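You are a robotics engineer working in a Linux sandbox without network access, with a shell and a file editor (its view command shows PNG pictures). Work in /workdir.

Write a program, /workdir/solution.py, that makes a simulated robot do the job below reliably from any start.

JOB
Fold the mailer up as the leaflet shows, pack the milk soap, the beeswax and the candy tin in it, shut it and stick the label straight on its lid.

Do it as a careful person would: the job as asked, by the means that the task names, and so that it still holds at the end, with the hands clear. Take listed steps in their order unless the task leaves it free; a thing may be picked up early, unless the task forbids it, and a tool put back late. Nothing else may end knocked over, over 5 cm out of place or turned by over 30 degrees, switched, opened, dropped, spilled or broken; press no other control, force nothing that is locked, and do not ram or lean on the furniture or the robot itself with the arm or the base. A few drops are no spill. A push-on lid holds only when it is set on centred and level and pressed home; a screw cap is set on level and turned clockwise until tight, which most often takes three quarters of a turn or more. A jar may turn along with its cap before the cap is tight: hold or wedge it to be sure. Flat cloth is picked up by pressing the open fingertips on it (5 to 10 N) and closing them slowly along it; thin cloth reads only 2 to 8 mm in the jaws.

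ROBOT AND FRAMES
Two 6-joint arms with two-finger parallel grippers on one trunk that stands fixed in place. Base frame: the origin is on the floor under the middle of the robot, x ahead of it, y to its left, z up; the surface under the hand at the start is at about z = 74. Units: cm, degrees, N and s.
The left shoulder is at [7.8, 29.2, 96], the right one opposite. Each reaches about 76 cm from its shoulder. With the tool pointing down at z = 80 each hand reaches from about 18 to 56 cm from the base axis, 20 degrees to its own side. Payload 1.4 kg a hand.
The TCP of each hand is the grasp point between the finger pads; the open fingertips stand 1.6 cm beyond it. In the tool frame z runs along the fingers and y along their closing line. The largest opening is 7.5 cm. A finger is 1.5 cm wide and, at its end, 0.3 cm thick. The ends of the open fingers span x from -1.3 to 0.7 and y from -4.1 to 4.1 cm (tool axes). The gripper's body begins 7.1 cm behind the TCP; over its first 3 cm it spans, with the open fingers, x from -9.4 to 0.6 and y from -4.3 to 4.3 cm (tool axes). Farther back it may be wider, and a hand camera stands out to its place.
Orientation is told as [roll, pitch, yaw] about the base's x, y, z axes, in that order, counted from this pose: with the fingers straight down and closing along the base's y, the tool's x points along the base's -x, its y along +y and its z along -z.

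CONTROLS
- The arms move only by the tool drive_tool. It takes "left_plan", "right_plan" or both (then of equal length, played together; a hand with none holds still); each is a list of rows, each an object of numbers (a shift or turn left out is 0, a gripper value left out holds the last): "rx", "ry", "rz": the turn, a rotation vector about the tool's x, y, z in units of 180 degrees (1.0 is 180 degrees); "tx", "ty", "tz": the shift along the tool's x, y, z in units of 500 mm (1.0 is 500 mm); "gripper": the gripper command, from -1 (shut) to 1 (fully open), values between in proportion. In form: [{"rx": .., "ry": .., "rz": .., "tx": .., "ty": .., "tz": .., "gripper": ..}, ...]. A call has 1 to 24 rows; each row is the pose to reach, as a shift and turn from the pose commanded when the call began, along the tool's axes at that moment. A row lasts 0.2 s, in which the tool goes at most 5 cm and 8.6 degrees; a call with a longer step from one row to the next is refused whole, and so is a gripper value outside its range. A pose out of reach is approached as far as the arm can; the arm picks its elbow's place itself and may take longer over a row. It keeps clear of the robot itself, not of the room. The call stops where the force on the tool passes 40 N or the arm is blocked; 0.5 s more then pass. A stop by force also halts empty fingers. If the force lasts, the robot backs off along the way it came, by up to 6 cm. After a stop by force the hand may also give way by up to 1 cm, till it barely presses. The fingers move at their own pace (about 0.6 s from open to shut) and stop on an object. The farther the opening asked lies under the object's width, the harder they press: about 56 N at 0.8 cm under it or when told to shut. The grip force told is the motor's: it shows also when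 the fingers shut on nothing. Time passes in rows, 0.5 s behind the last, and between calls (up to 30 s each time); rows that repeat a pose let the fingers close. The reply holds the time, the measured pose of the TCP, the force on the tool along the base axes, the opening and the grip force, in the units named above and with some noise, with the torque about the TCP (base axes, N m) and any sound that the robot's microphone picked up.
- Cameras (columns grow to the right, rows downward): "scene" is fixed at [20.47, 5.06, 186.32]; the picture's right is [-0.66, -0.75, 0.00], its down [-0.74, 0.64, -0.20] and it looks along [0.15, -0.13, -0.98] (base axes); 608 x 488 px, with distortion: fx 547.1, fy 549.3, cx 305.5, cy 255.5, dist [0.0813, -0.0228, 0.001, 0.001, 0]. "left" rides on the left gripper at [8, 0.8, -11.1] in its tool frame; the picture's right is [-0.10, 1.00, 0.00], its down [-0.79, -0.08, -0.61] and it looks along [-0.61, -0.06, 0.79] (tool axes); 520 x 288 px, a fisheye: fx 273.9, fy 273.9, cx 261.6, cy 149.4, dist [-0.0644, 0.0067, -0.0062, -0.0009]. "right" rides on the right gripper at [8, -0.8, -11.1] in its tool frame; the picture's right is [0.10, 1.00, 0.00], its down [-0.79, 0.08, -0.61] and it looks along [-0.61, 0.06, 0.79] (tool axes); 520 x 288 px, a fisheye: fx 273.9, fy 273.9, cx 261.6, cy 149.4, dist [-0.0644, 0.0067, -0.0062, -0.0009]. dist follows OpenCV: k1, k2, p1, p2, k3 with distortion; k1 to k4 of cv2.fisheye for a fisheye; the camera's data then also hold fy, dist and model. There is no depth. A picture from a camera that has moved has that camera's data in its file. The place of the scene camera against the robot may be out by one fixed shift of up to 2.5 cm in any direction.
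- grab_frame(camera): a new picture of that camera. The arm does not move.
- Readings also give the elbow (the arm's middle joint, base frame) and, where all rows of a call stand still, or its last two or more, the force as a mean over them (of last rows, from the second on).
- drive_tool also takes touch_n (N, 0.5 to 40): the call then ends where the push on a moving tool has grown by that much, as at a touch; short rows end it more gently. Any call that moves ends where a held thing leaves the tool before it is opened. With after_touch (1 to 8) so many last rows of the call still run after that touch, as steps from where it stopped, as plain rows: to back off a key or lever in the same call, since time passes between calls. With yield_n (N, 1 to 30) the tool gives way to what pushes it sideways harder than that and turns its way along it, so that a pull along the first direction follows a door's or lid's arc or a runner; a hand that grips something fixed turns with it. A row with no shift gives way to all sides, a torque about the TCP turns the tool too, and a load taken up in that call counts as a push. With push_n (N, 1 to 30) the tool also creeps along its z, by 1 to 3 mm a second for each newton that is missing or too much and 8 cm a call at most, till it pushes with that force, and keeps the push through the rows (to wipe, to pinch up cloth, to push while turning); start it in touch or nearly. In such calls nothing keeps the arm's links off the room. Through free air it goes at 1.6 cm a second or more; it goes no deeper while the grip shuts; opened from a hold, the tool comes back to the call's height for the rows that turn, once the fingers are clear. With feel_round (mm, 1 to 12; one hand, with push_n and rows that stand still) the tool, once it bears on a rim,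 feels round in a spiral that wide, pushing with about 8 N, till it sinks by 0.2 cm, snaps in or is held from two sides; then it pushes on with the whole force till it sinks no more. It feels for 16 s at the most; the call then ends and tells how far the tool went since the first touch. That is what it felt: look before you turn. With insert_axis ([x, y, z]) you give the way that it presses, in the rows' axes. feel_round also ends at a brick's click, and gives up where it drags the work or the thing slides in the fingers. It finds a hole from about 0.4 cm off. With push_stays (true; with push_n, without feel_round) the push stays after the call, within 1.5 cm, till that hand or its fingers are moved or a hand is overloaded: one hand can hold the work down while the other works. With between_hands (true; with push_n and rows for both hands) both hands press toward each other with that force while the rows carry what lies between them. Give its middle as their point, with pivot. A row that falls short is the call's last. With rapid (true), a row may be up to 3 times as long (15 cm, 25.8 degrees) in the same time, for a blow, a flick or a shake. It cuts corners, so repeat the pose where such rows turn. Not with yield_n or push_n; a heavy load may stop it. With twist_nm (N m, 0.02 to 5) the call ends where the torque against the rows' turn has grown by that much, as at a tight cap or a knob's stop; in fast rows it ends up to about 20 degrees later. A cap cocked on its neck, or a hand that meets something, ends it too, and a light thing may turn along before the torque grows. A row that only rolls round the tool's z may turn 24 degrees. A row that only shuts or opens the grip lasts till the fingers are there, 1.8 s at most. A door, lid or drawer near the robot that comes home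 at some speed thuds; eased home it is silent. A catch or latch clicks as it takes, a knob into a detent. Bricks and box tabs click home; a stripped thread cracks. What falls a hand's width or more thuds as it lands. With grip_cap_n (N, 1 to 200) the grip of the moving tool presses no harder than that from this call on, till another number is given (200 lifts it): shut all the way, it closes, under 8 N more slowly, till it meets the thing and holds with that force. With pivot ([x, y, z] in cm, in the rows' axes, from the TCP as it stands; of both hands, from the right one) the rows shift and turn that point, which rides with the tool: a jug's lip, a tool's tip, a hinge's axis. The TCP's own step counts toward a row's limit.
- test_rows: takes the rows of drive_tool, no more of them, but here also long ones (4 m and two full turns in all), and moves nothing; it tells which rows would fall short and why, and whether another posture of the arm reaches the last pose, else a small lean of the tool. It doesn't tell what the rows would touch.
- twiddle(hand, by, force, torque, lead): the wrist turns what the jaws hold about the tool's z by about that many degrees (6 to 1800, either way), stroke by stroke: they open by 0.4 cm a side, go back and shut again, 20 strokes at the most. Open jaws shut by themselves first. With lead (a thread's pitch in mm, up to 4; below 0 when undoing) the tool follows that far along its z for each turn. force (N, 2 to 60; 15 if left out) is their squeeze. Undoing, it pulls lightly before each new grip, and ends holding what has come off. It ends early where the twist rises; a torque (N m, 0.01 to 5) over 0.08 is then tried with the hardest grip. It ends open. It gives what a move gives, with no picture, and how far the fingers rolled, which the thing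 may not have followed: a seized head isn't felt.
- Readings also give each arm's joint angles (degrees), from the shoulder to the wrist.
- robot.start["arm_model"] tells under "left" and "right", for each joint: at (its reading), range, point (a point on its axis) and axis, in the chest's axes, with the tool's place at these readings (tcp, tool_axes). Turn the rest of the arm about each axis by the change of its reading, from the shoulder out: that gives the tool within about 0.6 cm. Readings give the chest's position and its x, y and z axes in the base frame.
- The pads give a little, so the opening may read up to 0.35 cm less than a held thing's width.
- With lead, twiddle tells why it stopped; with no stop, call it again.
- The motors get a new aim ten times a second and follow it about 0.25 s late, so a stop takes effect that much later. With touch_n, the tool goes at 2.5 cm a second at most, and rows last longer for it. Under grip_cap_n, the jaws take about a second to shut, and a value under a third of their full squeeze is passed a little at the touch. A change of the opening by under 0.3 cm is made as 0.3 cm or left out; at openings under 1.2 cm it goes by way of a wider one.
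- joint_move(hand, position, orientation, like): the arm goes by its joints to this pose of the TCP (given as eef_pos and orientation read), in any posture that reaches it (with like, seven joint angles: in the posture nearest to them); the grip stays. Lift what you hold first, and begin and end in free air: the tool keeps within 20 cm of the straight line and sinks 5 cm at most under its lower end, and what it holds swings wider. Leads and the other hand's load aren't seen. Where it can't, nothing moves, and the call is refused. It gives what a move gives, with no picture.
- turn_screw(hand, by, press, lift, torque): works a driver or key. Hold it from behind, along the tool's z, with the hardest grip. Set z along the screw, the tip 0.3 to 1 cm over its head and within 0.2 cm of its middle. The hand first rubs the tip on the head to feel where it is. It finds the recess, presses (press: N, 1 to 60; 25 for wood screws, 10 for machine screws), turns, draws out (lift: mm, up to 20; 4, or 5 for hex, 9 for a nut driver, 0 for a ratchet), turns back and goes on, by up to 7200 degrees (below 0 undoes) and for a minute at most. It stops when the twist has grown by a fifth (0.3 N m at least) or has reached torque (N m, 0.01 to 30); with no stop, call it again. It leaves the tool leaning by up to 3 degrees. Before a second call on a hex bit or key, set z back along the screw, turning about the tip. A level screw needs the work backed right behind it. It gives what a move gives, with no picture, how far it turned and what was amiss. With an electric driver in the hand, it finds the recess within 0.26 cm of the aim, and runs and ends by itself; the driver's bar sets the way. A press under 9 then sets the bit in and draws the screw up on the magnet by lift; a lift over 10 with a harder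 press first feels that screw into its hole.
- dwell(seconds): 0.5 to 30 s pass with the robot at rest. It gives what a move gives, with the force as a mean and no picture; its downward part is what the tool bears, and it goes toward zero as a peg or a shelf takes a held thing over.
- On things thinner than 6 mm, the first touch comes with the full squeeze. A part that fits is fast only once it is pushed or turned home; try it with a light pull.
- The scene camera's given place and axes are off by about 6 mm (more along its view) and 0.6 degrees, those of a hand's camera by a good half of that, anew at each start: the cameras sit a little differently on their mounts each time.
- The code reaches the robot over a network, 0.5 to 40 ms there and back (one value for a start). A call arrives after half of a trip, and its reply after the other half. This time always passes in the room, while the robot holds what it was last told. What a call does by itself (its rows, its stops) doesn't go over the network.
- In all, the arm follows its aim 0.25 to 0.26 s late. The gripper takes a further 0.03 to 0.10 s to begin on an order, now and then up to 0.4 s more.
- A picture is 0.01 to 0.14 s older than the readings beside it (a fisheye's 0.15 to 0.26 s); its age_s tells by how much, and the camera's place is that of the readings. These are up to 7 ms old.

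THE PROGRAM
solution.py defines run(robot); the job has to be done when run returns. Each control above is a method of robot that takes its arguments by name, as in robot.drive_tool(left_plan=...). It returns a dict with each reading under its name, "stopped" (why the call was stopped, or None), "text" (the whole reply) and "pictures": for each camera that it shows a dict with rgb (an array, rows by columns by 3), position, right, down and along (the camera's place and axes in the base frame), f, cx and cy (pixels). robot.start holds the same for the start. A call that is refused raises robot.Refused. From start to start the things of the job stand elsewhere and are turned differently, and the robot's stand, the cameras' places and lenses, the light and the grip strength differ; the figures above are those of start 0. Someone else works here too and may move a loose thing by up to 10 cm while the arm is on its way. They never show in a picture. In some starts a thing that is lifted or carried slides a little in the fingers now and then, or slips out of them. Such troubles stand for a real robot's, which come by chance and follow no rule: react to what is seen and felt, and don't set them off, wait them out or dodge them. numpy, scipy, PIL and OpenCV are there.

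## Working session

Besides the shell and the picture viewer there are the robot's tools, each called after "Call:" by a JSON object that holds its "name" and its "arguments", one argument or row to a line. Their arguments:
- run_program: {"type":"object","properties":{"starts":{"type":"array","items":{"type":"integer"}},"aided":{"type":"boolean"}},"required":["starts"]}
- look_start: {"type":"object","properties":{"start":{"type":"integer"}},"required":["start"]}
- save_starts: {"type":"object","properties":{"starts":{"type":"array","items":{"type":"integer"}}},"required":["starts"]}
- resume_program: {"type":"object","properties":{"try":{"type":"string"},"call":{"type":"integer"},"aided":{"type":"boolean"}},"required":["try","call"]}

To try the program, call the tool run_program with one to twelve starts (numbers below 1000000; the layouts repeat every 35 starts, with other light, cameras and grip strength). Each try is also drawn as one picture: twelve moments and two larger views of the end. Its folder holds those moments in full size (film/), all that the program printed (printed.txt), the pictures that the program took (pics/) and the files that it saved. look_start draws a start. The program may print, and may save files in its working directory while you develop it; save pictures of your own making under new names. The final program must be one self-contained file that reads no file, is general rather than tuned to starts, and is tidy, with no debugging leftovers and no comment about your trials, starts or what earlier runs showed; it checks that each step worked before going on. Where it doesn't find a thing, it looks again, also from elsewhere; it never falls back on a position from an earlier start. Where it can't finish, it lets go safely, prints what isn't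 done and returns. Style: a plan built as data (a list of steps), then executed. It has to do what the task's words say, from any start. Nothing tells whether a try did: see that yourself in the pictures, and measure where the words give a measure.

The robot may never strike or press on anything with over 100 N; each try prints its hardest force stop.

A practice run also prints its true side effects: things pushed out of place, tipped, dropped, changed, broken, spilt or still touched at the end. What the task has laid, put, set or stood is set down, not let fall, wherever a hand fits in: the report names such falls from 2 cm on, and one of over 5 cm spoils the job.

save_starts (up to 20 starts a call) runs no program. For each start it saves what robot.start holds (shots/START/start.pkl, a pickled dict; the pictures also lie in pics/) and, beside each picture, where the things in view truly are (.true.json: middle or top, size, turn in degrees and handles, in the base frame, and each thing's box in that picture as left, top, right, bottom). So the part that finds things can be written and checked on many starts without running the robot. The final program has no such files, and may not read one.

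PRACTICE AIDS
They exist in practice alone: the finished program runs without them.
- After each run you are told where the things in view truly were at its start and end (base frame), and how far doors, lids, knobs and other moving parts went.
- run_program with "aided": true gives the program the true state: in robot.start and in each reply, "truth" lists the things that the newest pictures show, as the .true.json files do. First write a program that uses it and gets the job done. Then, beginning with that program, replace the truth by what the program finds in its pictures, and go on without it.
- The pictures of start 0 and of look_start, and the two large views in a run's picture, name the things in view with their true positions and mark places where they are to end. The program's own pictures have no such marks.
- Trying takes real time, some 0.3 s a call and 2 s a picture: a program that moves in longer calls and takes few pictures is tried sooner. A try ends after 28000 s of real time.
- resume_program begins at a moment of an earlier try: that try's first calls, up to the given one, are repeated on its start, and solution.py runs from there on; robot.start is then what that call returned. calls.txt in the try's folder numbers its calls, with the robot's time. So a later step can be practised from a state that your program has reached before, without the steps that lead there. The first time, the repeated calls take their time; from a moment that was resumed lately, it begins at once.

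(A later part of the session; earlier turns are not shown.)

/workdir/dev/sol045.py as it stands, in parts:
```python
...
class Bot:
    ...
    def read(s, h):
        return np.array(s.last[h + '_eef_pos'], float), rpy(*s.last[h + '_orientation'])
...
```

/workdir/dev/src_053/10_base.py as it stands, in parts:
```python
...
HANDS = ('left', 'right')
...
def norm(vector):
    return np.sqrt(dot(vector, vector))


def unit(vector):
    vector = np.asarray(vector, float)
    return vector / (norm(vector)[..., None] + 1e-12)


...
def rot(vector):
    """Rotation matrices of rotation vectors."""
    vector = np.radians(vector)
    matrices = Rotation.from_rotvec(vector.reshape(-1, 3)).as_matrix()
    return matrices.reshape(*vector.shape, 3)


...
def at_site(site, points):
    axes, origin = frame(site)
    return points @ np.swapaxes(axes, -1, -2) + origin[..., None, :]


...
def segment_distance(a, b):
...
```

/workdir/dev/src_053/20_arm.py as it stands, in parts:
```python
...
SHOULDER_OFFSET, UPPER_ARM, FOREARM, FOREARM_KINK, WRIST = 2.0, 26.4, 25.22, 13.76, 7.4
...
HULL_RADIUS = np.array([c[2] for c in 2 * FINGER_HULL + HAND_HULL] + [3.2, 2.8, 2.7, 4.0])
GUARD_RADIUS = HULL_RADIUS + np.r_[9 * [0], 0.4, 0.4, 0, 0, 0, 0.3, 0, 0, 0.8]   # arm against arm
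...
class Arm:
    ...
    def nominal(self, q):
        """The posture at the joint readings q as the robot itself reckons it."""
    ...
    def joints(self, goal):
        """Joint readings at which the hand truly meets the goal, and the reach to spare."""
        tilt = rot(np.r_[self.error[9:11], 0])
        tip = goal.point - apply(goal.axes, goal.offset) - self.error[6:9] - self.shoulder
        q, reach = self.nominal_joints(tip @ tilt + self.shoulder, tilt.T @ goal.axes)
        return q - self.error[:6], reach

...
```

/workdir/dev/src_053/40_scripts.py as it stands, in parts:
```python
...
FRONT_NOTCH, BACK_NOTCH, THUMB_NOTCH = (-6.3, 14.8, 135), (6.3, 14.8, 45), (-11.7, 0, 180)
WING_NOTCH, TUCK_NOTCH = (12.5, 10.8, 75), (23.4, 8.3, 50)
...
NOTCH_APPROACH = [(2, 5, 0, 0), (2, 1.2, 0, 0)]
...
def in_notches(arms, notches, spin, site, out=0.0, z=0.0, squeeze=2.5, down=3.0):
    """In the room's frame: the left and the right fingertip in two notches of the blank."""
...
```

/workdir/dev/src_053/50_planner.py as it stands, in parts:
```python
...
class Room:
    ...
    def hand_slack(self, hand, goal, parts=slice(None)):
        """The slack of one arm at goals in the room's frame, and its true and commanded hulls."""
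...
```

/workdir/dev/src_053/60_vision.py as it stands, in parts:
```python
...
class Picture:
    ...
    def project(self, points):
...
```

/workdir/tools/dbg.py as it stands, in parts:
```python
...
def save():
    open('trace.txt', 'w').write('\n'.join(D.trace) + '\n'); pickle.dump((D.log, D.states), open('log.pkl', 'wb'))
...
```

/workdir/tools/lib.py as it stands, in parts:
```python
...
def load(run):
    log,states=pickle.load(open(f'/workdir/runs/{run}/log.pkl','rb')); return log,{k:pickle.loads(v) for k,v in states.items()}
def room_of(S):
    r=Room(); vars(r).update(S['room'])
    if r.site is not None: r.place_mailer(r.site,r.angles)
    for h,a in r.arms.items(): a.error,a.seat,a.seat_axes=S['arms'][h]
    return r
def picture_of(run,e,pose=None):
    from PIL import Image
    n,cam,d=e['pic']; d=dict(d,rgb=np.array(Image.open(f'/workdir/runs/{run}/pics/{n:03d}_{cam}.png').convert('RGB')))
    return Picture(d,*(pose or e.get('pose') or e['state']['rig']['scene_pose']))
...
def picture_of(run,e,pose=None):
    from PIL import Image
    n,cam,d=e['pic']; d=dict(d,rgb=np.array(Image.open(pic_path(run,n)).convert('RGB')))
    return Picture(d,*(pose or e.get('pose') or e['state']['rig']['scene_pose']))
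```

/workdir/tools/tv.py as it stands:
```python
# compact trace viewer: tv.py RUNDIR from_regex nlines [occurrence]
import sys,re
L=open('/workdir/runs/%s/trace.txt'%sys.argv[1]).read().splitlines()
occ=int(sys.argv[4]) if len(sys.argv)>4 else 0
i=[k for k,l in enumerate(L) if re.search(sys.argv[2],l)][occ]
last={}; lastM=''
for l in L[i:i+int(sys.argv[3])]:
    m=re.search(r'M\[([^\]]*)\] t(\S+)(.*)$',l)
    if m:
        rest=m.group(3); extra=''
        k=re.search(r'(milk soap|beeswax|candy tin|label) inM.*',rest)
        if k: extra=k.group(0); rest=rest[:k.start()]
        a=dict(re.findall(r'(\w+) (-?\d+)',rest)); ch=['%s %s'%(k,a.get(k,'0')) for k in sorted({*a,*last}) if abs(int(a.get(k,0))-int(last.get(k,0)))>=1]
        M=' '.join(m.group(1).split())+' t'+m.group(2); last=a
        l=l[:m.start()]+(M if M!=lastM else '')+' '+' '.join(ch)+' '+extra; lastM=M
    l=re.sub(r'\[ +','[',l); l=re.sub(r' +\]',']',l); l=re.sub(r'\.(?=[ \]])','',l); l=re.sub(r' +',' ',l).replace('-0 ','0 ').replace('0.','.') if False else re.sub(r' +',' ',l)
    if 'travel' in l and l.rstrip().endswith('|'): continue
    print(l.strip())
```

View /workdir/dev/v.jpg

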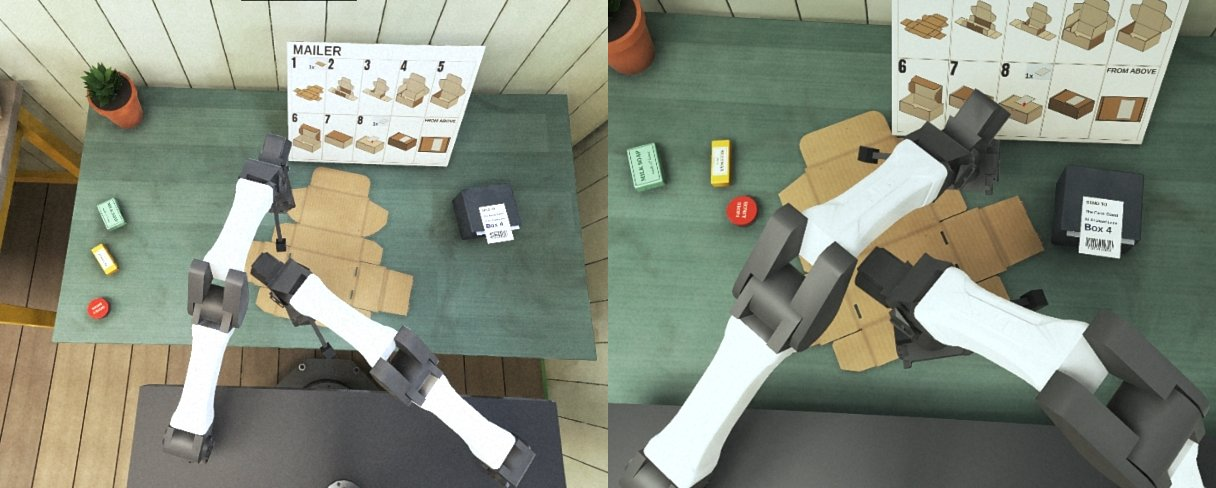

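```bash
cd /workdir && cat > /tmp/g.py <<'EOF'
exec(open('/workdir/tools/lib.py').read())
from PIL import Image
NAMES=['f%d'%i for i in range(8)]+['body','railA','railB','camarm','cam','flange','wristblk','knuckle','forearm','upper']
ims=[]
for run,call,pic,pair,stop in (('053_start8',76,81,(WING_NOTCH,THUMB_NOTCH,1),(-12.6,-.8,5.4)),('053_start10',63,70,(WING_NOTCH,THUMB_NOTCH,-1),(-14.9,-4.2,7.2))):
    log,st=load(run); e=[e for e in log if e['kind']=='look' and e['pic'][0]==call][0]; r=room_of(e['state'])
    a,b,side=pair; notches=(np.multiply(a,[1,side,side]),np.multiply(b,[1,-side,-side]))
    G=in_notches(r.arms,notches,-30,r.site,*NOTCH_APPROACH[0]); G['right']=G['right']._replace(point=at_site(r.site,np.array([stop]))[0])
    H={h:r.hand_slack(h,G[h]) for h in HANDS}
    A,B=H['left'][2],H['right'][2]; d=segment_distance(A[:,None],B[None])-GUARD_RADIUS[:,None]-GUARD_RADIUS
    o=np.dstack(np.unravel_index(np.argsort(d.ravel())[:4],d.shape))[0]; print([(NAMES[i],NAMES[j],float(round(d[i,j],1))) for i,j in o])
    L=r.arms['left']; q=L.joints(G['left'])[0]; Pq=L.nominal(q); el,kn=Pq.pivots[2],Pq.pivots[3]; ac=Pq.spindles[3]; ax=rot(ac*FOREARM_KINK)@unit(kn-el); up=np.cross(ax,ac)
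    print(' check',(kn-el)@np.c_[ax,up,ac])
    for k in (13,14,15,16): print('  ',NAMES[k],((B[k]-el)@np.c_[ax,up,ac]).round(1).tolist(),HULL_RADIUS[k])
    e2=dict(e,pic=(pic,*e['pic'][1:])); P=picture_of(run,e2); im=np.array(Image.open(f'runs/{run}/pics/{pic:03d}_scene.png').convert('RGB')); im=cv2.resize(im,None,fx=2,fy=2)
    for h in HANDS:
        for s,rad in zip(H[h][1][8:],HULL_RADIUS[8:]):
            p=P.project(s)*2; cv2.line(im,tuple(p[0].astype(int)),tuple(p[1].astype(int)),(255,0,0),1)
            for pp,ss in zip(p,s): cv2.circle(im,tuple(pp.astype(int)),int(2*rad*P.lens['f']/norm(ss-P.position)),(255,255,0),1)
    ims.append(im[150:900,200:1000])
Image.fromarray(np.hstack(ims)).save('dev/v.jpg')
EOF
python3 /tmp/g.py
```

```text
[('upper', 'knuckle', 4.0), ('cam', 'wristblk', 4.2), ('forearm', 'wristblk', 4.4), ('camarm', 'wristblk', 5.2)]
 check [24.5  6.   0. ]
   flange [[8.9, -6.8, -12.0], [9.1, -7.7, -12.1]] 3.0
   wristblk [[9.6, -6.7, -10.2], [11.6, -6.4, -5.6]] 3.2
   knuckle [[9.1, 1.0, -12.6], [4.6, -0.3, -10.6]] 2.8
   forearm [[-3.2, 0.2, -34.7], [6.9, 0.4, -11.6]] 2.7Traceback (most recent call last):
  File "/tmp/g.py", line 15, in <module>
    e2=dict(e,pic=(pic,*e['pic'][1:])); P=picture_of(run,e2); im=np.array(Image.open(f'runs/{run}/pics/{pic:03d}_scene.png').convert('RGB')); im=cv2.resize(im,None,fx=2,fy=2)
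                                                                          ~~~~~~~~~~^^^^^^^^^^^^^^^^^^^^^^^^^^^^^^^^^^^^^^^^
    fp = builtins.open(filename, "rb")
FileNotFoundError: [Errno 2] No such file or directory: 'runs/053_start8/pics/081_scene.png'
```

View /workdir/dev/v.jpg

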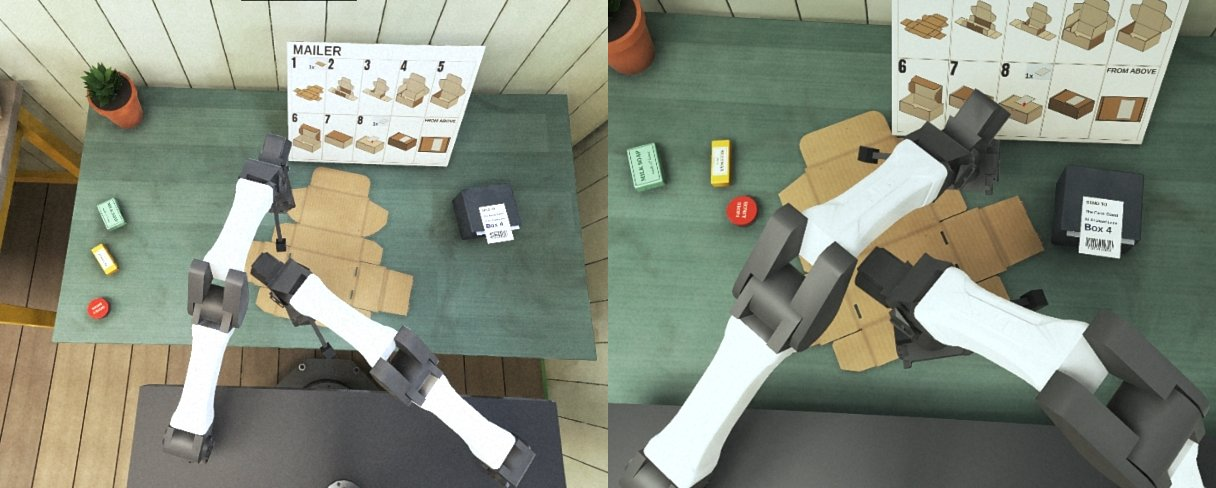

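```bash
cd /workdir && sed -i "s#Image.open(f'runs/{run}/pics/{pic:03d}_scene.png')#Image.open(pic_path(run,pic))#" /tmp/g.py && python3 /tmp/g.py
```

```text
[('upper', 'knuckle', 4.0), ('cam', 'wristblk', 4.2), ('forearm', 'wristblk', 4.4), ('camarm', 'wristblk', 5.2)]
 check [24.5  6.   0. ]
   flange [[8.9, -6.8, -12.0], [9.1, -7.7, -12.1]] 3.0
   wristblk [[9.6, -6.7, -10.2], [11.6, -6.4, -5.6]] 3.2
   knuckle [[9.1, 1.0, -12.6], [4.6, -0.3, -10.6]] 2.8
   forearm [[-3.2, 0.2, -34.7], [6.9, 0.4, -11.6]] 2.7
[('forearm', 'wristblk', 4.4), ('cam', 'railA', 5.5), ('cam', 'f7', 5.7), ('cam', 'f6', 5.9)]
 check [24.5  6.   0. ]
   flange [[14.1, -2.5, -15.1], [14.3, -3.4, -15.2]] 3.0
   wristblk [[14.6, -2.5, -13.2], [15.9, -2.7, -8.4]] 3.2
   knuckle [[14.3, 5.3, -14.9], [9.7, 3.8, -13.7]] 2.8
   forearm [[3.0, 14.1, -35.9], [12.0, 4.6, -14.3]] 2.7
```

View /workdir/dev/v.jpg

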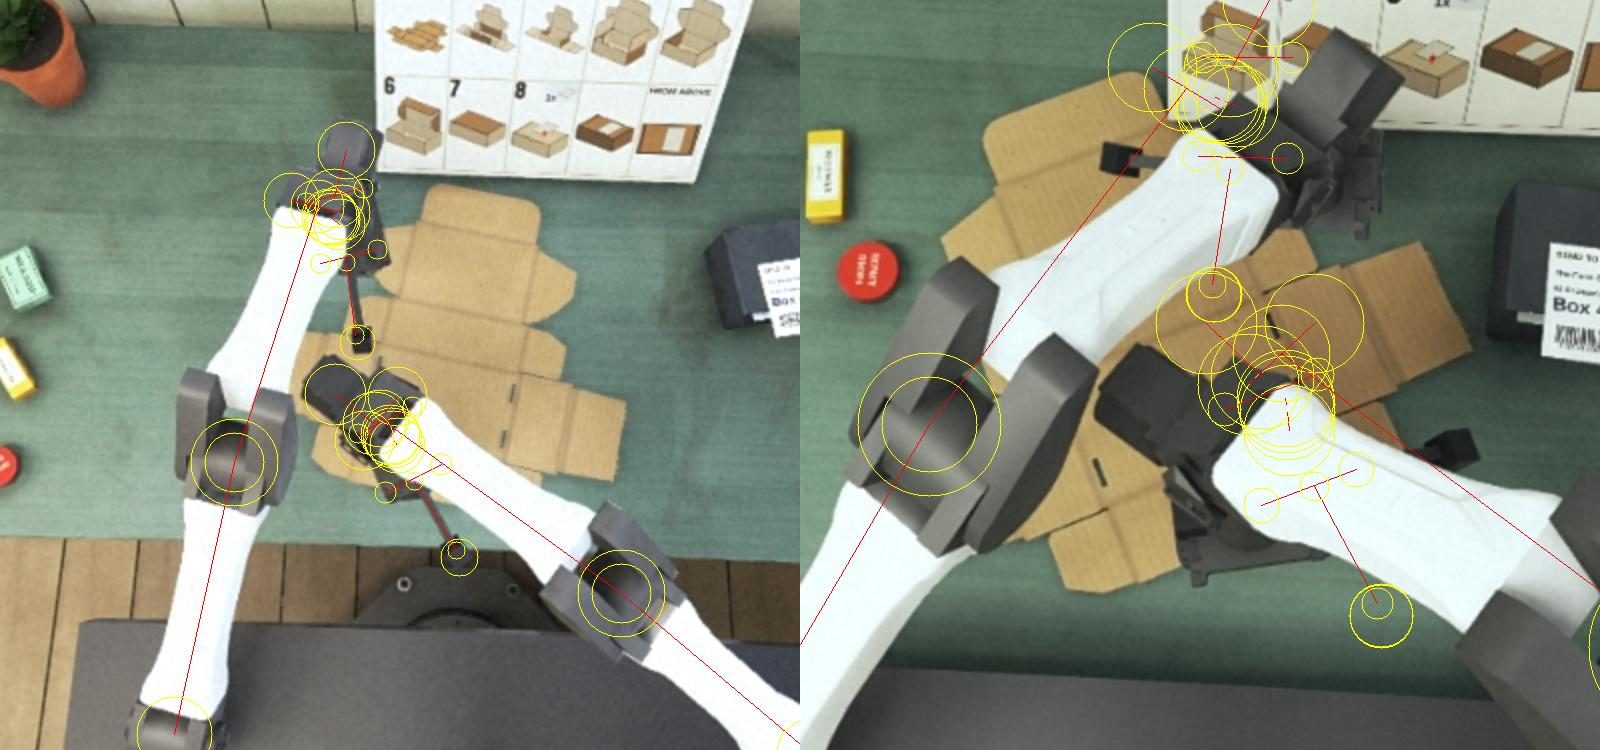

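```bash
cd /workdir && sed -i "s#G=in_notches(r.arms,notches,-30,#G=in_notches(r.arms,notches,-30 if '8' in run else 60,#" /tmp/g.py && python3 /tmp/g.py; grep -l "other arm" runs/05[23]*/trace.txt runs/049*/trace.txt; grep -h "TROUBLE.*other arm" runs/05[23]*/trace.txt runs/049*/trace.txt | cut -c1-220
```

```text
[('upper', 'knuckle', 4.0), ('cam', 'wristblk', 4.2), ('forearm', 'wristblk', 4.4), ('camarm', 'wristblk', 5.2)]
 check [24.5  6.   0. ]
   flange [[8.9, -6.8, -12.0], [9.1, -7.7, -12.1]] 3.0
   wristblk [[9.6, -6.7, -10.2], [11.6, -6.4, -5.6]] 3.2
   knuckle [[9.1, 1.0, -12.6], [4.6, -0.3, -10.6]] 2.8
   forearm [[-3.2, 0.2, -34.7], [6.9, 0.4, -11.6]] 2.7
[('forearm', 'wristblk', 3.1), ('upper', 'knuckle', 5.5), ('upper', 'wristblk', 5.6), ('forearm', 'knuckle', 5.7)]
 check [24.5  6.  -0. ]
   flange [[11.7, -4.3, -12.1], [12.1, -5.2, -12.2]] 3.0
   wristblk [[11.8, -4.4, -10.1], [11.9, -5.0, -5.2]] 3.2
   knuckle [[10.9, 3.5, -11.2], [6.4, 1.4, -11.3]] 2.8
   forearm [[3.8, 14.0, -33.2], [8.6, 2.5, -11.3]] 2.7
runs/052_start12/trace.txt
runs/052_start16/trace.txt
runs/052_start19/trace.txt
runs/053_start10/trace.txt
runs/053_start8/trace.txt
runs/049_start5/trace.txt
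 128 #56 TROUBLE right hand out of reach, approached as far as the arm can: row 18 (row 18: the arm would meet the other arm; short by 0.7 cm and 1.0 degrees) | M[ 43.8   7.3 -35. ] t0 
 182 #74 TROUBLE right hand out of reach, approached as far as the arm can: row 5 (row 5: the arm would meet the other arm; short by 1.2 cm and 2.0 degrees) | M[ 43.8   7.3 -35. ] t0 
 235 #92 TROUBLE right hand out of reach, approached as far as the arm can: row 5 (row 5: the arm would meet the other arm; short by 2.0 cm and 3.0 degrees) | M[ 43.8   7.3 -35. ] t0 
 291 #110 TROUBLE right hand out of reach, approached as far as the arm can: row 9 (row 9: the arm would meet the other arm; short by 1.5 cm and 2.0 degrees) | M[ 43.8   7.3 -35. ] t0 
 362 #142 TROUBLE right hand out of reach, approached as far as the arm can: row 15 (row 15: the arm would meet the other arm; short by 1.2 cm and 1.0 degrees) | M[ 48.8  12.3 -33. ] t0 
 414 #160 TROUBLE right hand out of reach, approached as far as the arm can: row 13 (row 13: the arm would meet the other arm; short by 1.3 cm and 2.0 degrees) | M[ 48.8  12.3 -33. ] t0 
 463 #178 TROUBLE right hand out of reach, approached as far as the arm can: row 8 (row 8: the arm would meet the other arm; short by 1.7 cm and 3.0 degrees) | M[ 48.8  12.3 -33. ] t0 
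 513 #196 TROUBLE right hand out of reach, approached as far as the arm can: row 13 (row 13: the arm would meet the other arm; short by 1.1 cm and 1.0 degrees) | M[ 48.8  12.3 -33. ] t0 
 427 #186 TROUBLE right hand out of reach, approached as far as the arm can: row 17 (row 17: the arm would meet the other arm; short by 0.7 cm and 1.0 degrees) | M[39.8  8.9 99. ] t0 back 85 front 107 Lbe -14 Rbe -14
 161 #69 TROUBLE right hand out of reach, approached as far as the arm can: row 5 (row 5: the arm would meet the other arm; short by 2.2 cm and 6.0 degrees) | M[38.7  4.4 25. ] t0 
 181 #80 TROUBLE right hand out of reach, approached as far as the arm can: row 22 (row 22: the arm would meet the other arm; short by 1.6 cm and 1.0 degrees) | M[ 43.    5.4 -11. ] t0 
 294 #135 TROUBLE right hand out of reach, approached as far as the arm can: row 9 (row 9: the arm would meet the other arm; short by 0.4 cm and 1.0 degrees) | M[37.5 11.8 89. ] t0 
 361 #172 TROUBLE right hand out of reach, approached as far as the arm can: row 9 (row 9: the arm would meet the other arm; short by 0.3 cm and 1.0 degrees) | M[37.5 11.8 89. ] t0 
 419 #210 TROUBLE right hand out of reach, approached as far as the arm can: row 9 (row 9: the arm would meet the other arm; short by 0.3 cm and 1.0 degrees) | M[37.5 11.8 89. ] t0 
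```

View /workdir/dev/v.jpg

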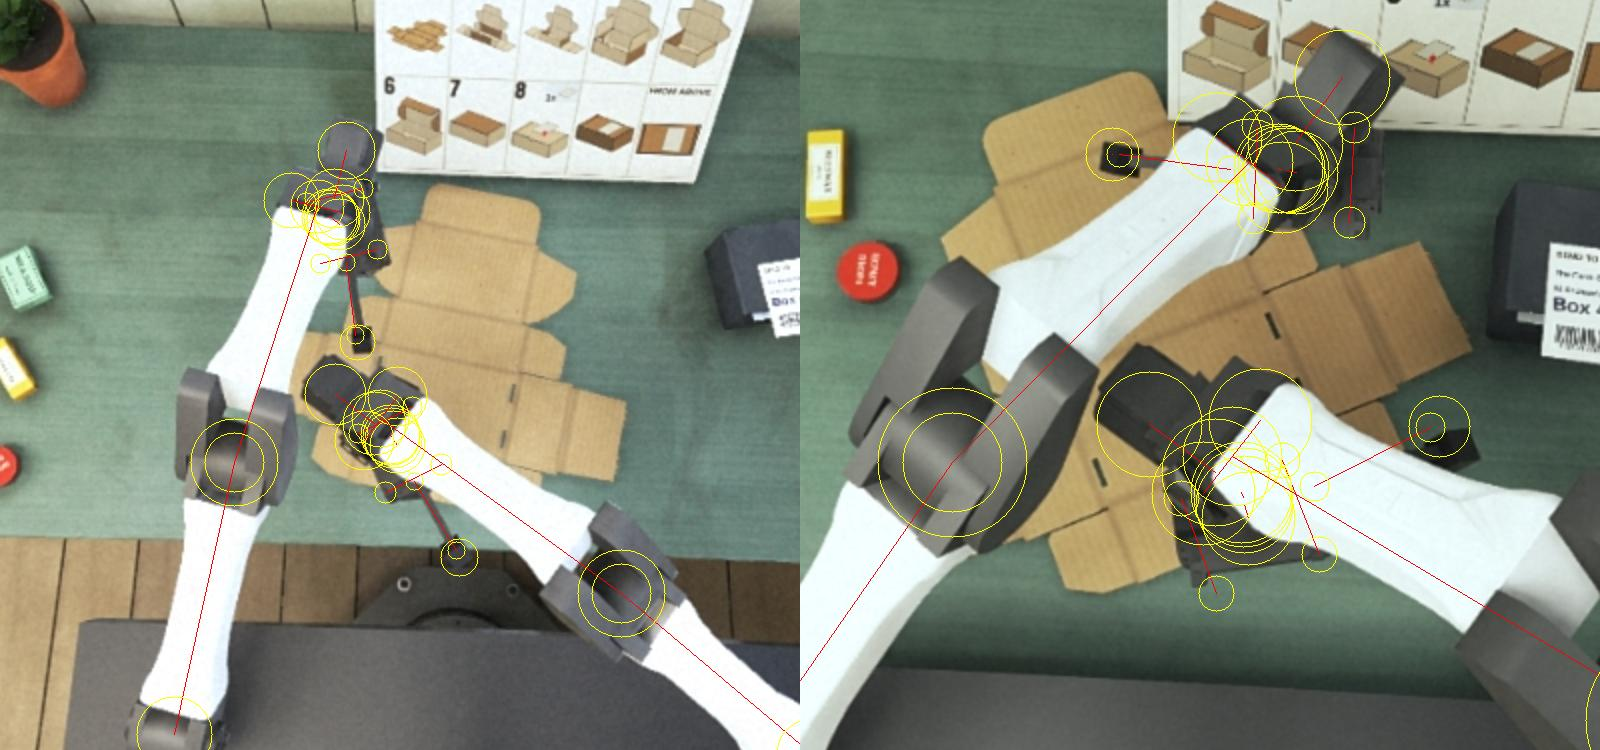

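```bash
cd /workdir && for n in 3 2 6 8; do echo == $n; grep -A400 "STEP 25" runs/053_start$n/trace.txt | grep -E "LOOK|TROUBLE" | sed -E 's/back 9[0-9] front.*Lw/Lw/; s/Rbe.*Rw/Rw/' | cut -c1-200; done; python3 tools/tv.py 053_start3 "STEP 25" 9 1 | cut -c1-220
```

```text
== 3
 936 #419  LOOK [46.1 -5.7 -1.5] Lw 54 lid 18 Rw 91 tuck 6 | d [-0.1  0.1  0.5] M[46.2 -5.8 -2. ] t0 Lw 53 lid 16 Rw 50
 936 #419 TROUBLE the wings are not inside the walls | M[46.2 -5.8 -2. ] t0 Lw 53 lid 16 Rw 50
 956 #431  LOOK [46.1 -5.7 -1.5] Lw 54 lid 18 Rw 92 tuck 6 | d [-0.1  0.1  0.5] M[46.2 -5.8 -2. ] t0 Lw 53 lid 16 Rw 50
 967 #436 TROUBLE the right hand is 0.0 cm open | M[46.1 -5.8 -2. ] t0 Lw 54 lid 16 Rw 50
 999 #454  LOOK [46.1 -5.7 -1.3] Lw 53 lid 18 Rw 92 | d [-0.   0.1  0.7] M[46.1 -5.8 -2. ] t0 Lw 53 lid 16 Rw 50
1010 #459 TROUBLE the right hand is 0.0 cm open | M[46.2 -5.8 -2. ] t0 Lw 54 lid 17 Rw 50
1042 #477  LOOK [46.1 -5.7 -1.3] Lw 53 lid 18 Rw 92 tuck 3 | d [-0.1  0.1  0.7] M[46.2 -5.8 -2. ] t0 Lw 53 lid 17 Rw 50
1053 #482 TROUBLE the right hand is 0.0 cm open | M[46.2 -5.9 -2. ] t0 Lw 54 lid 17 Rw 50
== 2
 961 #432  LOOK [44.1 -3.8  0.7] Lw 55 lid 17 Rw 88 | d [ 0.8 -1.4  0.7] M[43.3 -2.4  0. ] t0 Lw 51 lid 16 Rw 52
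 961 #432 TROUBLE the wings are not inside the walls | M[43.3 -2.4  0. ] t0 Lw 51 lid 16 Rw 52
 975 #442  LOOK [44.1 -3.8  0.7] Lw 55 lid 17 Rw 86 | d [ 0.8 -1.4  0.7] M[43.3 -2.4  0. ] t0 Lw 51 lid 16 Rw 52
 985 #447 TROUBLE the right hand is 0.0 cm open | M[43.3 -2.7  1. ] t0 Lw 54 lid 16 Rw 47
1012 #463  LOOK [44.1 -4.1  0.6] Lw 56 lid 16 Rw 47 | d [ 0.8 -1.4 -0.4] M[43.3 -2.7  1. ] t0 Lw 51 lid 16 Rw 47
1061 #484  LOOK [44.2 -3.9  1.2] Lw 58 lid 17 Rw 88 | d [ 0.7 -1.5  0.2] M[43.5 -2.4  1. ] t0 Lw 54 lid 17 Rw 54
1061 #484 TROUBLE the wings are not inside the walls | M[43.5 -2.4  1. ] t0 Lw 54 lid 17 Rw 54
1076 #494  LOOK [44.3 -3.8  1.1] Lw 59 lid 17 Rw 57 | d [ 0.8 -1.4  0.1] M[43.5 -2.4  1. ] t0 Lw 54 lid 17 Rw 54
1123 #515  LOOK [44.4 -3.6  1.5] Lw 53 lid 22 Rw 61 | d [ 0.8 -1.4  0.5] M[43.6 -2.2  1. ] t0 Lw 55 lid 18 Rw 63
1123 #515 TROUBLE the wings are not inside the walls | M[43.6 -2.2  1. ] t0 Lw 55 lid 18 Rw 63
== 6
1048 #469  LOOK [44.9 -3.4 -1.6] Lw 50 lid 21 Rw 53 tuck -5 | d [-0.3 -0.2  0.4] M[45.2 -3.2 -2. ] t0 Lw 50 lid 16 Rw 52
1048 #469 TROUBLE the wings are not inside the walls | M[45.2 -3.2 -2. ] t0 Lw 50 lid 16 Rw 52
1066 #481  LOOK [44.9 -3.4 -1.6] Lw 50 lid 21 Rw 50 tuck -5 | d [-0.3 -0.2  0.4] M[45.2 -3.2 -2. ] t0 Lw 50 lid 16 Rw 52
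1119 #504  LOOK [45.  -3.2 -1.6] Lw 53 lid 24 Rw 82 tuck -10 | d [-0.3 -0.2  0.4] M[45.3 -3.  -2. ] t0 Lw 53 lid 17 Rw 53
1119 #504 TROUBLE the wings are not inside the walls | M[45.3 -3.  -2. ] t0 Lw 53 lid 17 Rw 53
1138 #516  LOOK [45.1 -3.2 -1.6] Lw 52 lid 25 Rw 82 tuck -12 | d [-0.2 -0.2  0.4] M[45.3 -3.  -2. ] t0 Lw 53 lid 17 Rw 53
1150 #521 TROUBLE the right hand is 0.0 cm open | M[45.5 -3.3 -4. ] t2 Lw 55 lid 18 Rw 53
1182 #539  LOOK [45.2 -3.6 -3.3] Lw 49 lid 24 Rw 82 tuck -14 | d [-0.2 -0.2 -0.3] M[45.4 -3.4 -3. ] t0 Lw 53 lid 17 Rw 53
1194 #544 TROUBLE the right hand is 0.0 cm open | M[45.7 -3.8 -5. ] t2 Lw 52 lid 19 Rw 53
== 8
1022 #450  LOOK [43.7 -1.4 -0.8] Lw 61 lid 15 Rw 53 | d [0.  0.2 0.2] M[43.7 -1.6 -1. ] t0 Lw 52 lid 16 Rw 51
1022 #450 TROUBLE the wings are not inside the walls | M[43.7 -1.6 -1. ] t0 Lw 52 lid 16 Rw 51
1036 #460  LOOK [43.7 -1.4 -0.7] Lw 61 lid 15 Rw 53 | d [0.  0.2 0.3] M[43.7 -1.6 -1. ] t0 Lw 52 lid 16 Rw 51
1081 #481  LOOK [43.8 -1.2  1.1] Lw 68 lid 18 Rw 90 | d [-0.   0.   1.1] M[43.8 -1.2  0. ] t0 Lw 68 lid 16 Rw 53
1081 #481 TROUBLE the wings are not inside the walls | M[43.8 -1.2  0. ] t0 Lw 68 lid 16 Rw 53
1095 #491  LOOK [43.8 -1.1  0.9] Lw 70 lid 18 Rw 90 | d [0.  0.1 0.9] M[43.8 -1.2  0. ] t0 Lw 68 lid 16 Rw 53
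1103 #494 TROUBLE the mailer has moved | M[43.8 -1.2  0. ] t0 Lw 68 lid 16 Rw 53
1129 #510  LOOK [43.8 -1.1  1.2] Lw 68 lid 18 Rw 89 | d [0.  0.1 1.2] M[43.8 -1.2  0. ] t0 Lw 68 lid 16 Rw 53
1136 #513 TROUBLE the mailer has moved | M[43.8 -1.2  0. ] t0 Lw 68 lid 16 Rw 53
956 #431 STEP 25 fold the wings in
960 #432 travel l [44 6.5 88.4] | 46.2 -5.8 -2 t0 Lbe 90 Lfe 90 Li 90 Lo 90 Lt 89 Lw 53 Rbe 90 Rfe 90 Ri 92 Ro 90 Rt 87 Rw 50 back 91 front 90 lid 16
965 #435 l [0.8 10.5 11.6] err[-0 -0 -0.1] F[-2 -1 2] w3.51 g0 r [0.1 -8.1 11.4] err[-0.2 -0.2 -0.3] F[-2 0 1] w3.5 g0 |
967 #436 l [0.8 10.5 11.6] err[0.1 -0 -0] F[-1 1 0] w0.21 g57 r [0.1 -8.1 11.4] err[-0.1 -0.1 -0.3] F[-1 -1 0] w0.0 g44 | 46.1 -5.8 -2 t0 Lw 54
967 #436 TROUBLE the right hand is 0.0 cm open |
968 #438 l [0.8 10.5 11.6] err[0.1 -0.1 0.1] F[-2 0 0] w1.41 g0 | Lw 53
970 #439 l [-3.4 12.6 16.3] err[0.1 -0.1 0.2] F[2 -1 -1] w1.41 g0 |
972 #440 r [0.1 -8.1 11.4] err[0 -0 -0.2] F[-1 -1 1] w1.2 g0 |
```

```bash
cd /workdir && cat src/60_vision.py
```

```text
# ---------------------------------------------------------------- seeing

CELL = 0.5
GRID = np.stack(np.meshgrid(np.arange(10, 100, CELL), np.arange(-80, 80, CELL), [TABLE],
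                            indexing='ij'), -1)[:, :, 0]
Shape = namedtuple('Shape', 'points tangents normals')
RIMS = [trace_outline(panel.outline, 0.8) for panel in PANELS.values()]
RIM_POINTS, RIM_TANGENTS, RIM_CORNERS = map(np.concatenate, zip(*RIMS))
RIM_PANEL = np.repeat(np.arange(len(RIMS)), [len(rim[0]) for rim in RIMS])
RIM_SPLITS = np.flatnonzero(np.diff(RIM_PANEL)) + 1


def ramp(value, zero, one):
    return np.clip((value - zero) / (one - zero), 0, 1)


def mailer_shape(site, angles):
    placed, (turn, origin) = fold_panels(angles), frame(site)
    axes, shifts = map(np.array, zip(*[placed[name] for name in PANELS]))
    axes, shifts = (turn @ axes)[RIM_PANEL], (shifts @ turn.T + origin)[RIM_PANEL]
    return Shape(apply(axes, RIM_POINTS) + shifts, apply(axes, RIM_TANGENTS), axes[..., 2])


def camera_pose(data):
    axes = np.stack([data['right'], data['down'], data['along']], -1)
    return np.array(data['position'], float), Rotation.from_matrix(axes).as_matrix()


class Picture:
    """A picture with its camera's pose. Colours are log ratios against the table's green, so
    that the light and the camera's cast drop out: `red` and `blue` to green, and `light`."""

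    def __init__(self, data, position, axes):
        self.lens, self.position, self.axes = data, position, axes
        rgb = cv2.GaussianBlur(data['rgb'].astype(np.float32), (0, 0), 0.8) + 4
        red, green, blue = np.moveaxis(np.log(rgb), -1, 0)
        tones = np.stack([red - green, blue - green, green], -1)
        table = self.table_tone(tones)
        self.red, self.blue, self.light = np.moveaxis(tones - table, -1, 0)
        self.warmth = rgb[..., 0] - np.exp(table[0] - table[1] + 0.28) * rgb[..., 2]
        lit, grey = ramp(self.light, -1.3, -0.9), ramp(self.red + self.blue, 0.12, 0.2)
        brown = self.red - self.blue
        self.green = lit * (1 - grey) * ramp(self.red, 0.16, 0.1) * ramp(self.blue, -0.26, -0.18)
        self.white = grey * ramp(self.light, 0.08, 0.2) * ramp(self.blue, -0.13, -0.07)
        self.card = lit * ramp(brown, 0.28, 0.38) * ramp(self.blue, -0.04, -0.1)
        self.evidence = self.card - self.green - 0.3 * self.white

    def table_tone(self, tones):
        seen = self.sample(tones, GRID[30:130:3, 60:-60:3], np.nan).reshape(-1, 3)
        seen = seen[(seen[:, 0] < 0) & (seen[:, 2] > 3.2)]
        if len(seen) < 20:
            raise Trouble('the table is not in view')
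        tone = np.median(seen[seen[:, 0] <= np.percentile(seen[:, 0], 60)], 0)
        for _ in range(4):
            near = norm((seen - tone) / [0.08, 0.08, 0.5])
            tone = np.median(seen[near <= max(1.2, near.min())], 0)
        return tone

    def project(self, points):
        x, y, z = np.moveaxis((points - self.position) @ self.axes, -1, 0)
        lens, k = self.lens, self.lens['dist']
        if lens['model'] == 'fisheye':
            radius = np.hypot(x, y) + 1e-9
            angle = np.arctan2(radius, z)
            scale = angle / radius * np.polyval([*k[3::-1], 1], np.minimum(angle, 1.25) ** 2)
            u, v = x * scale, y * scale
        else:
            x, y = x / z, y / z
            r2 = np.minimum(x * x + y * y, 1)
            scale = np.polyval([k[4], k[1], k[0], 1], r2) + 2 * (k[2] * y + k[3] * x)
            u, v = x * scale + k[3] * r2, y * scale + k[2] * r2
        return np.stack([lens['f'] * u + lens['cx'], lens['fy'] * v + lens['cy']], -1)

    @staticmethod
    def at_pixels(image, pixels, outside=0.0):
        return cv2.remap(image.astype(np.float32, copy=False), pixels.astype(np.float32), None,
                         cv2.INTER_LINEAR, borderValue=[outside] * 4)

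    def sample(self, image, points, outside=0.0):
        return self.at_pixels(image, self.project(points), outside)

    def margin(self, points):
        """How many pixels inside the picture's border the points lie."""
        pixels = self.project(points)
        return np.minimum(pixels, self.red.shape[::-1] - pixels).min(-1)

    def mask(self, polygons):
        mask = np.zeros(self.red.shape, np.uint8)
        for pixels in polygons:
            cv2.fillPoly(mask, [np.round(pixels * 16).astype(np.int32)], 1, shift=4)
        return mask

    def keep_to_table(self, room):
        """The floor has the colour of card, so what lies beyond the table's rim says nothing."""
        rim = trace_outline([(room.near + 0.5, room.right), (110, room.right), (110, room.left),
                             (room.near + 0.5, room.left)], 3.0)[0] + TABLE * UP
        self.evidence *= self.mask([self.project(rim)])

    def silhouette(self, shape):
        return self.mask(np.split(self.project(shape.points), RIM_SPLITS))

    def overlap(self, shape):
        return float(np.sum(self.evidence, where=self.silhouette(shape) > 0))

    def edges(self, shape, reach):
        """Pair the shape's outline with the card's edges found within so many pixels of it:
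        rim indices, shifts onto the card's face, the edges' pixels and their normals."""
        pixels, mask = self.project(shape.points), self.silhouette(shape)
        normals = unit(self.project(shape.points + 0.1 * shape.tangents) - pixels) @ [[0, 1], [-1, 0]]
        behind, before = self.at_pixels(mask, pixels[:, None] + [[-3], [3]] * normals[:, None]).T
        index = np.flatnonzero((abs(behind - before) > 0.8) & ~RIM_CORNERS)
        if not len(index):
            return index, np.zeros((0, 3)), np.zeros((0, 2)), np.zeros((0, 2))
        normals = normals[index] * np.sign(behind - before)[index, None]
        lift = shape.normals[index] * CARD / 2
        moved = self.project(shape.points[index] + lift) - pixels[index]
        outward = np.sign(dot(moved, normals))[:, None]
        pixels, offsets = pixels[index] + outward * moved, np.arange(-reach - 3, reach + 3.1, 0.5)
        lines = pixels[:, None] + offsets[:, None] * normals[:, None]
        warmth, evidence = self.at_pixels(self.warmth, lines), self.at_pixels(self.evidence, lines)
        drop = warmth[:, 3:-7] - warmth[:, 7:-3]
        a, b, c, offsets = drop[:, :-2], drop[:, 1:-1], drop[:, 2:], offsets[6:-6]
        peak = (b > 6) & (b > a) & (b >= c) & (evidence[:, :-12] > 0.5) & (evidence[:, 12:] < -0.2)
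        best = np.arange(len(b)), np.argmax(b * peak * (1 - 0.3 * abs(offsets) / reach), 1)
        a, b, c, good = a[best], b[best], c[best], peak[best]
        found = offsets[best[1]] + 0.25 * (a - c) / np.minimum(a - 2 * b + c, -1e-6)
        return (index[good], (outward * lift)[good], (pixels + found[:, None] * normals)[good],
                normals[good])


def align(pictures, shape_of, prior, reaches, start=None):
    """Fit the parameters of a shape to the edges in the pictures. Gives them, their information
    and how many points of the outline lie on an edge."""
    x = np.zeros(len(prior)) if start is None else start
    for reach in reaches:
        pairs = [picture.edges(shape_of(x), reach) for picture in pictures]

        def misses(x):
            points = shape_of(x).points
            return np.concatenate([dot(picture.project(points[index] + lift) - pixels, normals)
                                   for picture, (index, lift, pixels, normals)
                                   in zip(pictures, pairs)])

        x, information = fit(misses, prior, max(0.7, reach / 4), x, 2)
    return x, information, int(np.sum(abs(misses(x)) < 1.2))


def locate_mailer(pictures, site, angles, free=()):
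    """The mailer's site, the angles of the `free` creases, and the share of its silhouette that
    the pictures gainsay. The search starts from what is expected."""
    def state(x):
        return site + x[:3], {**angles, **{name: angles.get(name, 0) + change
                                           for name, change in zip(free, x[3:])}}

    def score(x):
        shape = mailer_shape(*state(x))
        return sum(picture.overlap(shape) for picture in pictures) - abs(x[3:]).sum()

    x = climb(score, np.zeros(3 + len(free)), [2, 2, 4] + len(free) * [0], 3)[0]
    for names in 2 * [('lid', name) if name == 'tuck' else (name,) for name in free]:
        sweep = list(product(*[np.arange(0, 121, 15) - angles.get(name, 0) for name in names]))
        trials = np.tile(x, (len(sweep) + 1, 1))
        trials[1:, [3 + free.index(name) for name in names]] = sweep
        x = max(trials, key=score)
    x = climb(score, x, [1, 1, 2] + len(free) * [8], 3)[0]
    settled = x.copy()
    x = settled + align(pictures, lambda change: mailer_shape(*state(settled + change)),
                        [0.5, 0.5, 1.5] + len(free) * [2.0], (4, 3, 2))[0]
    shape = mailer_shape(*state(x))
    inside = np.concatenate([picture.evidence[cv2.erode(picture.silhouette(shape), None) > 0]
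                             for picture in pictures])
    return *state(x), (np.sum(inside < -0.5) + 50) / (np.sum(abs(inside) > 0.5) + 50)


def search_mailer(picture, site, angles):
    """The likeliest site of a mailer that has been pushed or turned a good way."""
    if not angles:
        return find_blank(picture)[0]
    changes = product(range(-12, 13, 4), range(-12, 13, 4), range(-40, 41, 20))
    return site + max(changes, key=lambda change: picture.overlap(mailer_shape(site + change, angles)))


def resect(picture, site, prior):
    """The shift and turn, about the site, that take the flat blank to where the picture shows
    it; their information; and the number of edge points that agree."""
    flat, centre = mailer_shape(site, FLAT), frame(site)[1]

    def shape_of(x):
        turn = rot(x[3:])
        return Shape((flat.points - centre) @ turn.T + centre + x[:3], flat.tangents @ turn.T,
                     flat.normals @ turn.T)

    x = climb(lambda x: picture.overlap(shape_of(x)), np.zeros(6), [2, 2, 1, 0, 0, 4], 3)[0]
    return align([picture], shape_of, prior, (12, 8, 5, 3, 3), x)


def seat_scene_camera(picture, site):
    """The blank's site, and the pose of the fixed camera set right by the blank's known size.
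    What this camera then shows is the room's frame; the arms are calibrated to it."""
    x, _, agreeing = resect(picture, site, [5, 5, 2.5, 0.4, 0.4, 10])
    site = site + x[[0, 1, 5]]
    centre, back = frame(site)[1], rot(np.r_[x[3:5], 0]).T
    return site, (back @ (picture.position - centre - x[2] * UP) + centre, back @ picture.axes), agreeing


def best_placement(evidence, outlines, bearings, margin=0.0):
    """The site at which outlines cover the most evidence, given on the grid, and its mean there
    less that in a margin round them."""
    size = int((max(norm(np.array(outline)).max() for outline in outlines) + margin) / CELL) + 2
    best = -np.inf, None
    for angle in bearings:
        inside = np.zeros((2 * size + 1,) * 2, np.float32)
        for outline in outlines:
            cells = np.array(outline) @ rot(angle * UP)[:2, :2].T / CELL + size
            cv2.fillPoly(inside, [np.round(cells[:, ::-1] * 16).astype(np.int32)], 1, shift=4)
        around = cv2.dilate(inside, None, iterations=int(margin / CELL)) - inside
        stencil = inside / inside.sum() - around / max(around.sum(), 1)
        scores = cv2.filter2D(evidence, -1, stencil, borderType=cv2.BORDER_CONSTANT)
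        cell = np.unravel_index(scores.argmax(), scores.shape)
        best = max(best, (scores[cell], (*GRID[cell][:2], angle)), key=lambda pair: pair[0])
    return np.array(best[1]), best[0]


def find_blank(picture):
    outlines = [panel.outline for panel in PANELS.values()]
    return best_placement(picture.sample(picture.evidence, GRID), outlines, range(-180, 180, 5))


def find_table(picture, room):
    green = ndimage.binary_opening(picture.sample(picture.green, GRID) > 0.5, np.ones((3, 3)))
    rows, columns = (np.flatnonzero(green.sum(axis) * CELL > 8) for axis in (1, 0))
    if not (len(rows) and len(columns)):
        raise Trouble('the table is not in view')
    room.near, (room.right, room.left) = GRID[rows[0], 0, 0], GRID[0, columns[[0, -1]], 1]


def find_leaflet(picture, room, blank):
    """The leaflet is the largest pale patch at the back of the table; fit a line to its foot."""
    covered = cv2.dilate(picture.silhouette(mailer_shape(blank, FLAT)), None, iterations=4)
    pale = picture.sample((1 - picture.green) * (picture.light > 0) * (1 - covered), GRID) > 0.5
    pale &= (abs(GRID[..., 0] - room.near - 49) < 11) & (abs(GRID[..., 1]) < 45)
    patches, count = ndimage.label(ndimage.binary_opening(pale, np.ones((2, 5))))
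    if count:
        patch = patches == 1 + np.bincount(patches.ravel())[1:].argmax()
        x, y = np.where(patch, GRID[..., 0], np.inf).min(0), GRID[0, :, 1]
        x, y = x[x < x.min() + 8] - CELL / 2, y[x < x.min() + 8]
        line = fit(lambda k: np.median(x) + k[0] + k[1] * (y - y.mean()) - x, [5, 1], 0.4)[0]
        room.leaflet = np.array([np.median(x) + line[0], y.mean(), line[1]])


def footprint(length, width):
    """The outline of a thing that is round where length and width are the same."""
    if length == width:
        return heading(np.arange(0, 360, 20.0))[:, :2] * length / 2
    return np.array([(1, 1), (1, -1), (-1, -1), (-1, 1)]) * [length / 2, width / 2]


def fit_face(picture, evidence, outline, heights, site):
    """Refine the site of a thing so that its outline at these heights takes in the most evidence."""
    rim = trace_outline(outline, 1.5)[0]
    points = np.concatenate([rim + height * UP for height in heights])

    def score(site):
        hull = cv2.convexHull(picture.project(at_site(site, points)).astype(np.float32))
        return np.sum(evidence, where=picture.mask([hull[:, 0]]) > 0)

    return climb(score, site, [0.8, 0.8, 8], 5)[0]


def item_colour(picture, name, table_light=-np.inf):
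    red, blue = picture.red, picture.blue
    if name == 'candy tin':
        return ramp(red + blue, 0.42, 0.52) * ramp(red, 0.28, 0.38) * ramp(picture.light, -1.8, -1.4)
    if name == 'beeswax':
        return ramp(blue, -0.36, -0.46) * ramp(red + blue, 0, -0.1)
    return picture.green * ramp(picture.light - table_light, 0.12, 0.25)


def find_item(picture, name, where):
    """The site of an item within the cells `where` of the grid, or None. The soap is a paler
    green than the table round it; the others have their own colour round a white print."""
    item = ITEMS[name]
    top, outline = GRID + item.height * UP, footprint(item.length, item.width)
    light = picture.sample(picture.light * picture.green, top)
    background = cv2.medianBlur(np.uint8(np.clip(128 + 100 * light, 0, 255)), 35) / 100 - 1.28
    colour = picture.sample(item_colour(picture, name), top)
    printed = (1 - picture.green) * (1 - picture.card) * ramp(picture.light, -0.8, -0.5)
    if name == 'milk soap':
        colour *= ramp(light - background, 0.12, 0.25)
    else:
        framed = cv2.dilate(colour, np.ones((11, 11), np.uint8)) * picture.sample(printed, top)
        colour = np.maximum(colour, 0.7 * framed)
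    bearings = [0] if item.length == item.width else range(-90, 90, 10)
    site, score = best_placement(colour * where, [outline], bearings, 1.0)
    if score < 0.35:
        return None
    cell = np.unravel_index(norm(GRID[..., :2] - site[:2]).argmin(), where.shape)
    own = item_colour(picture, name, background[cell])
    evidence = 2 * own - np.maximum(own, picture.green + picture.card)
    if name == 'milk soap':
        return fit_face(picture, evidence, outline, [item.height], site)
    return fit_face(picture, evidence + 0.3 * printed, outline, [0.3, item.height], site)


def shows_in_box(picture, name, site):
    floor = np.array(list(product(np.arange(-5, 5.1, CELL), np.arange(-8, 8.1, CELL), [1.8])))
    return picture.sample(item_colour(picture, name), at_site(site, floor)[None]).sum() * CELL ** 2 > 3


def find_label(picture, where):
    """The site of the label on its dark feeder, its x pointing from the free end to the feeder."""
    top, outline = GRID + FEEDER_SIZE[2] * UP, footprint(*LABEL_SIZE)
    white = cv2.morphologyEx(picture.sample(picture.white, top), cv2.MORPH_CLOSE, np.ones((4, 4)))
    dark = picture.sample(ramp(picture.light, -0.3, -0.6), top)
    beside_dark = cv2.blur(dark, (25, 25)) > 0.12
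    site, score = best_placement(white * (where & beside_dark), [outline], range(-90, 90, 10), 1.5)
    if score < 0.45:
        return None
    evidence = 2 * ramp(picture.light, -0.1, 0.3) * (1 - picture.green) - 1
    site = fit_face(picture, evidence, outline, [FEEDER_SIZE[2]], site)
    ends = at_site(site, np.array([[(k * 7, y, FEEDER_SIZE[2]) for y in range(-4, 5)]
                                   for k in (1, -1)]))
    ahead, behind = picture.sample(picture.light, ends).mean(1)
    return site if ahead < behind else site + [0, 0, 180]


def fit_label(picture, site, axes, middle):
    """How the label is shifted and turned from where it should be in a plane, which is given in
    the frame of a site; None if it is not there."""
    shares = np.linspace(-0.49, 0.49, 50)
    spots = np.stack(np.meshgrid(shares, shares, 0), -1)[:, :, 0] * [*LABEL_SIZE, 0]
    evidence = picture.white - picture.card - picture.green

    def plainness(change):
        points = (spots @ rot(change[2] * UP).T + change * [1, 1, 0]) @ axes.T + middle
        return picture.sample(evidence, at_site(site, points)).mean()

    change, plain = climb(plainness, ZERO, [0.8, 0.8, 8], 5)
    return change if plain > 0.4 and norm(change / [4, 4, 60]) < 1 else None


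# A hand camera's sight of the flat blank: the joint readings, the blank's place and turn in the
# camera's axes, its middle in the room, and the weights of a miss.
Sight = namedtuple('Sight', 'q place turn centre weights')
ERROR_SPREAD = [1.5, 2, 2, 4, 2, 4, 1.5, 1.5, 1, 1, 1] + 3 * [0.5] + 3 * [0.4]


def sight_of_blank(data, pose, q, room):
    picture = Picture(data, *pose)
    picture.keep_to_table(room)
    x, information, agreeing = resect(picture, room.site, 3 * [3] + 3 * [6])
    if agreeing < 50:
        return None
    centre = frame(room.site)[1]
    spread = np.linalg.inv(information) + np.diag(3 * [0.1 ** 2] + 3 * [0.2 ** 2])
    return Sight(q, (centre + x[:3] - picture.position) @ picture.axes, picture.axes.T @ rot(x[3:]),
                 centre, np.linalg.inv(np.linalg.cholesky(spread)))


def calibrate(arm, sights):
    """Set the arm's error from its sights; gives how many of them bear it out."""
    q, place, turn, centre, weights = map(np.array, zip(*sights))

    def misses(error):
        position, axes = arm.camera(q, error)
        return apply(weights, np.c_[position + apply(axes, place) - centre,
                                    turn_between(np.eye(3), axes @ turn)])

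    for scale in (np.inf, 6, 2.5):
        arm.error = fit(lambda error: misses(error).ravel(), ERROR_SPREAD, scale, arm.error, 3)[0]
    return int(np.sum(norm(misses(arm.error)) < 5))
```

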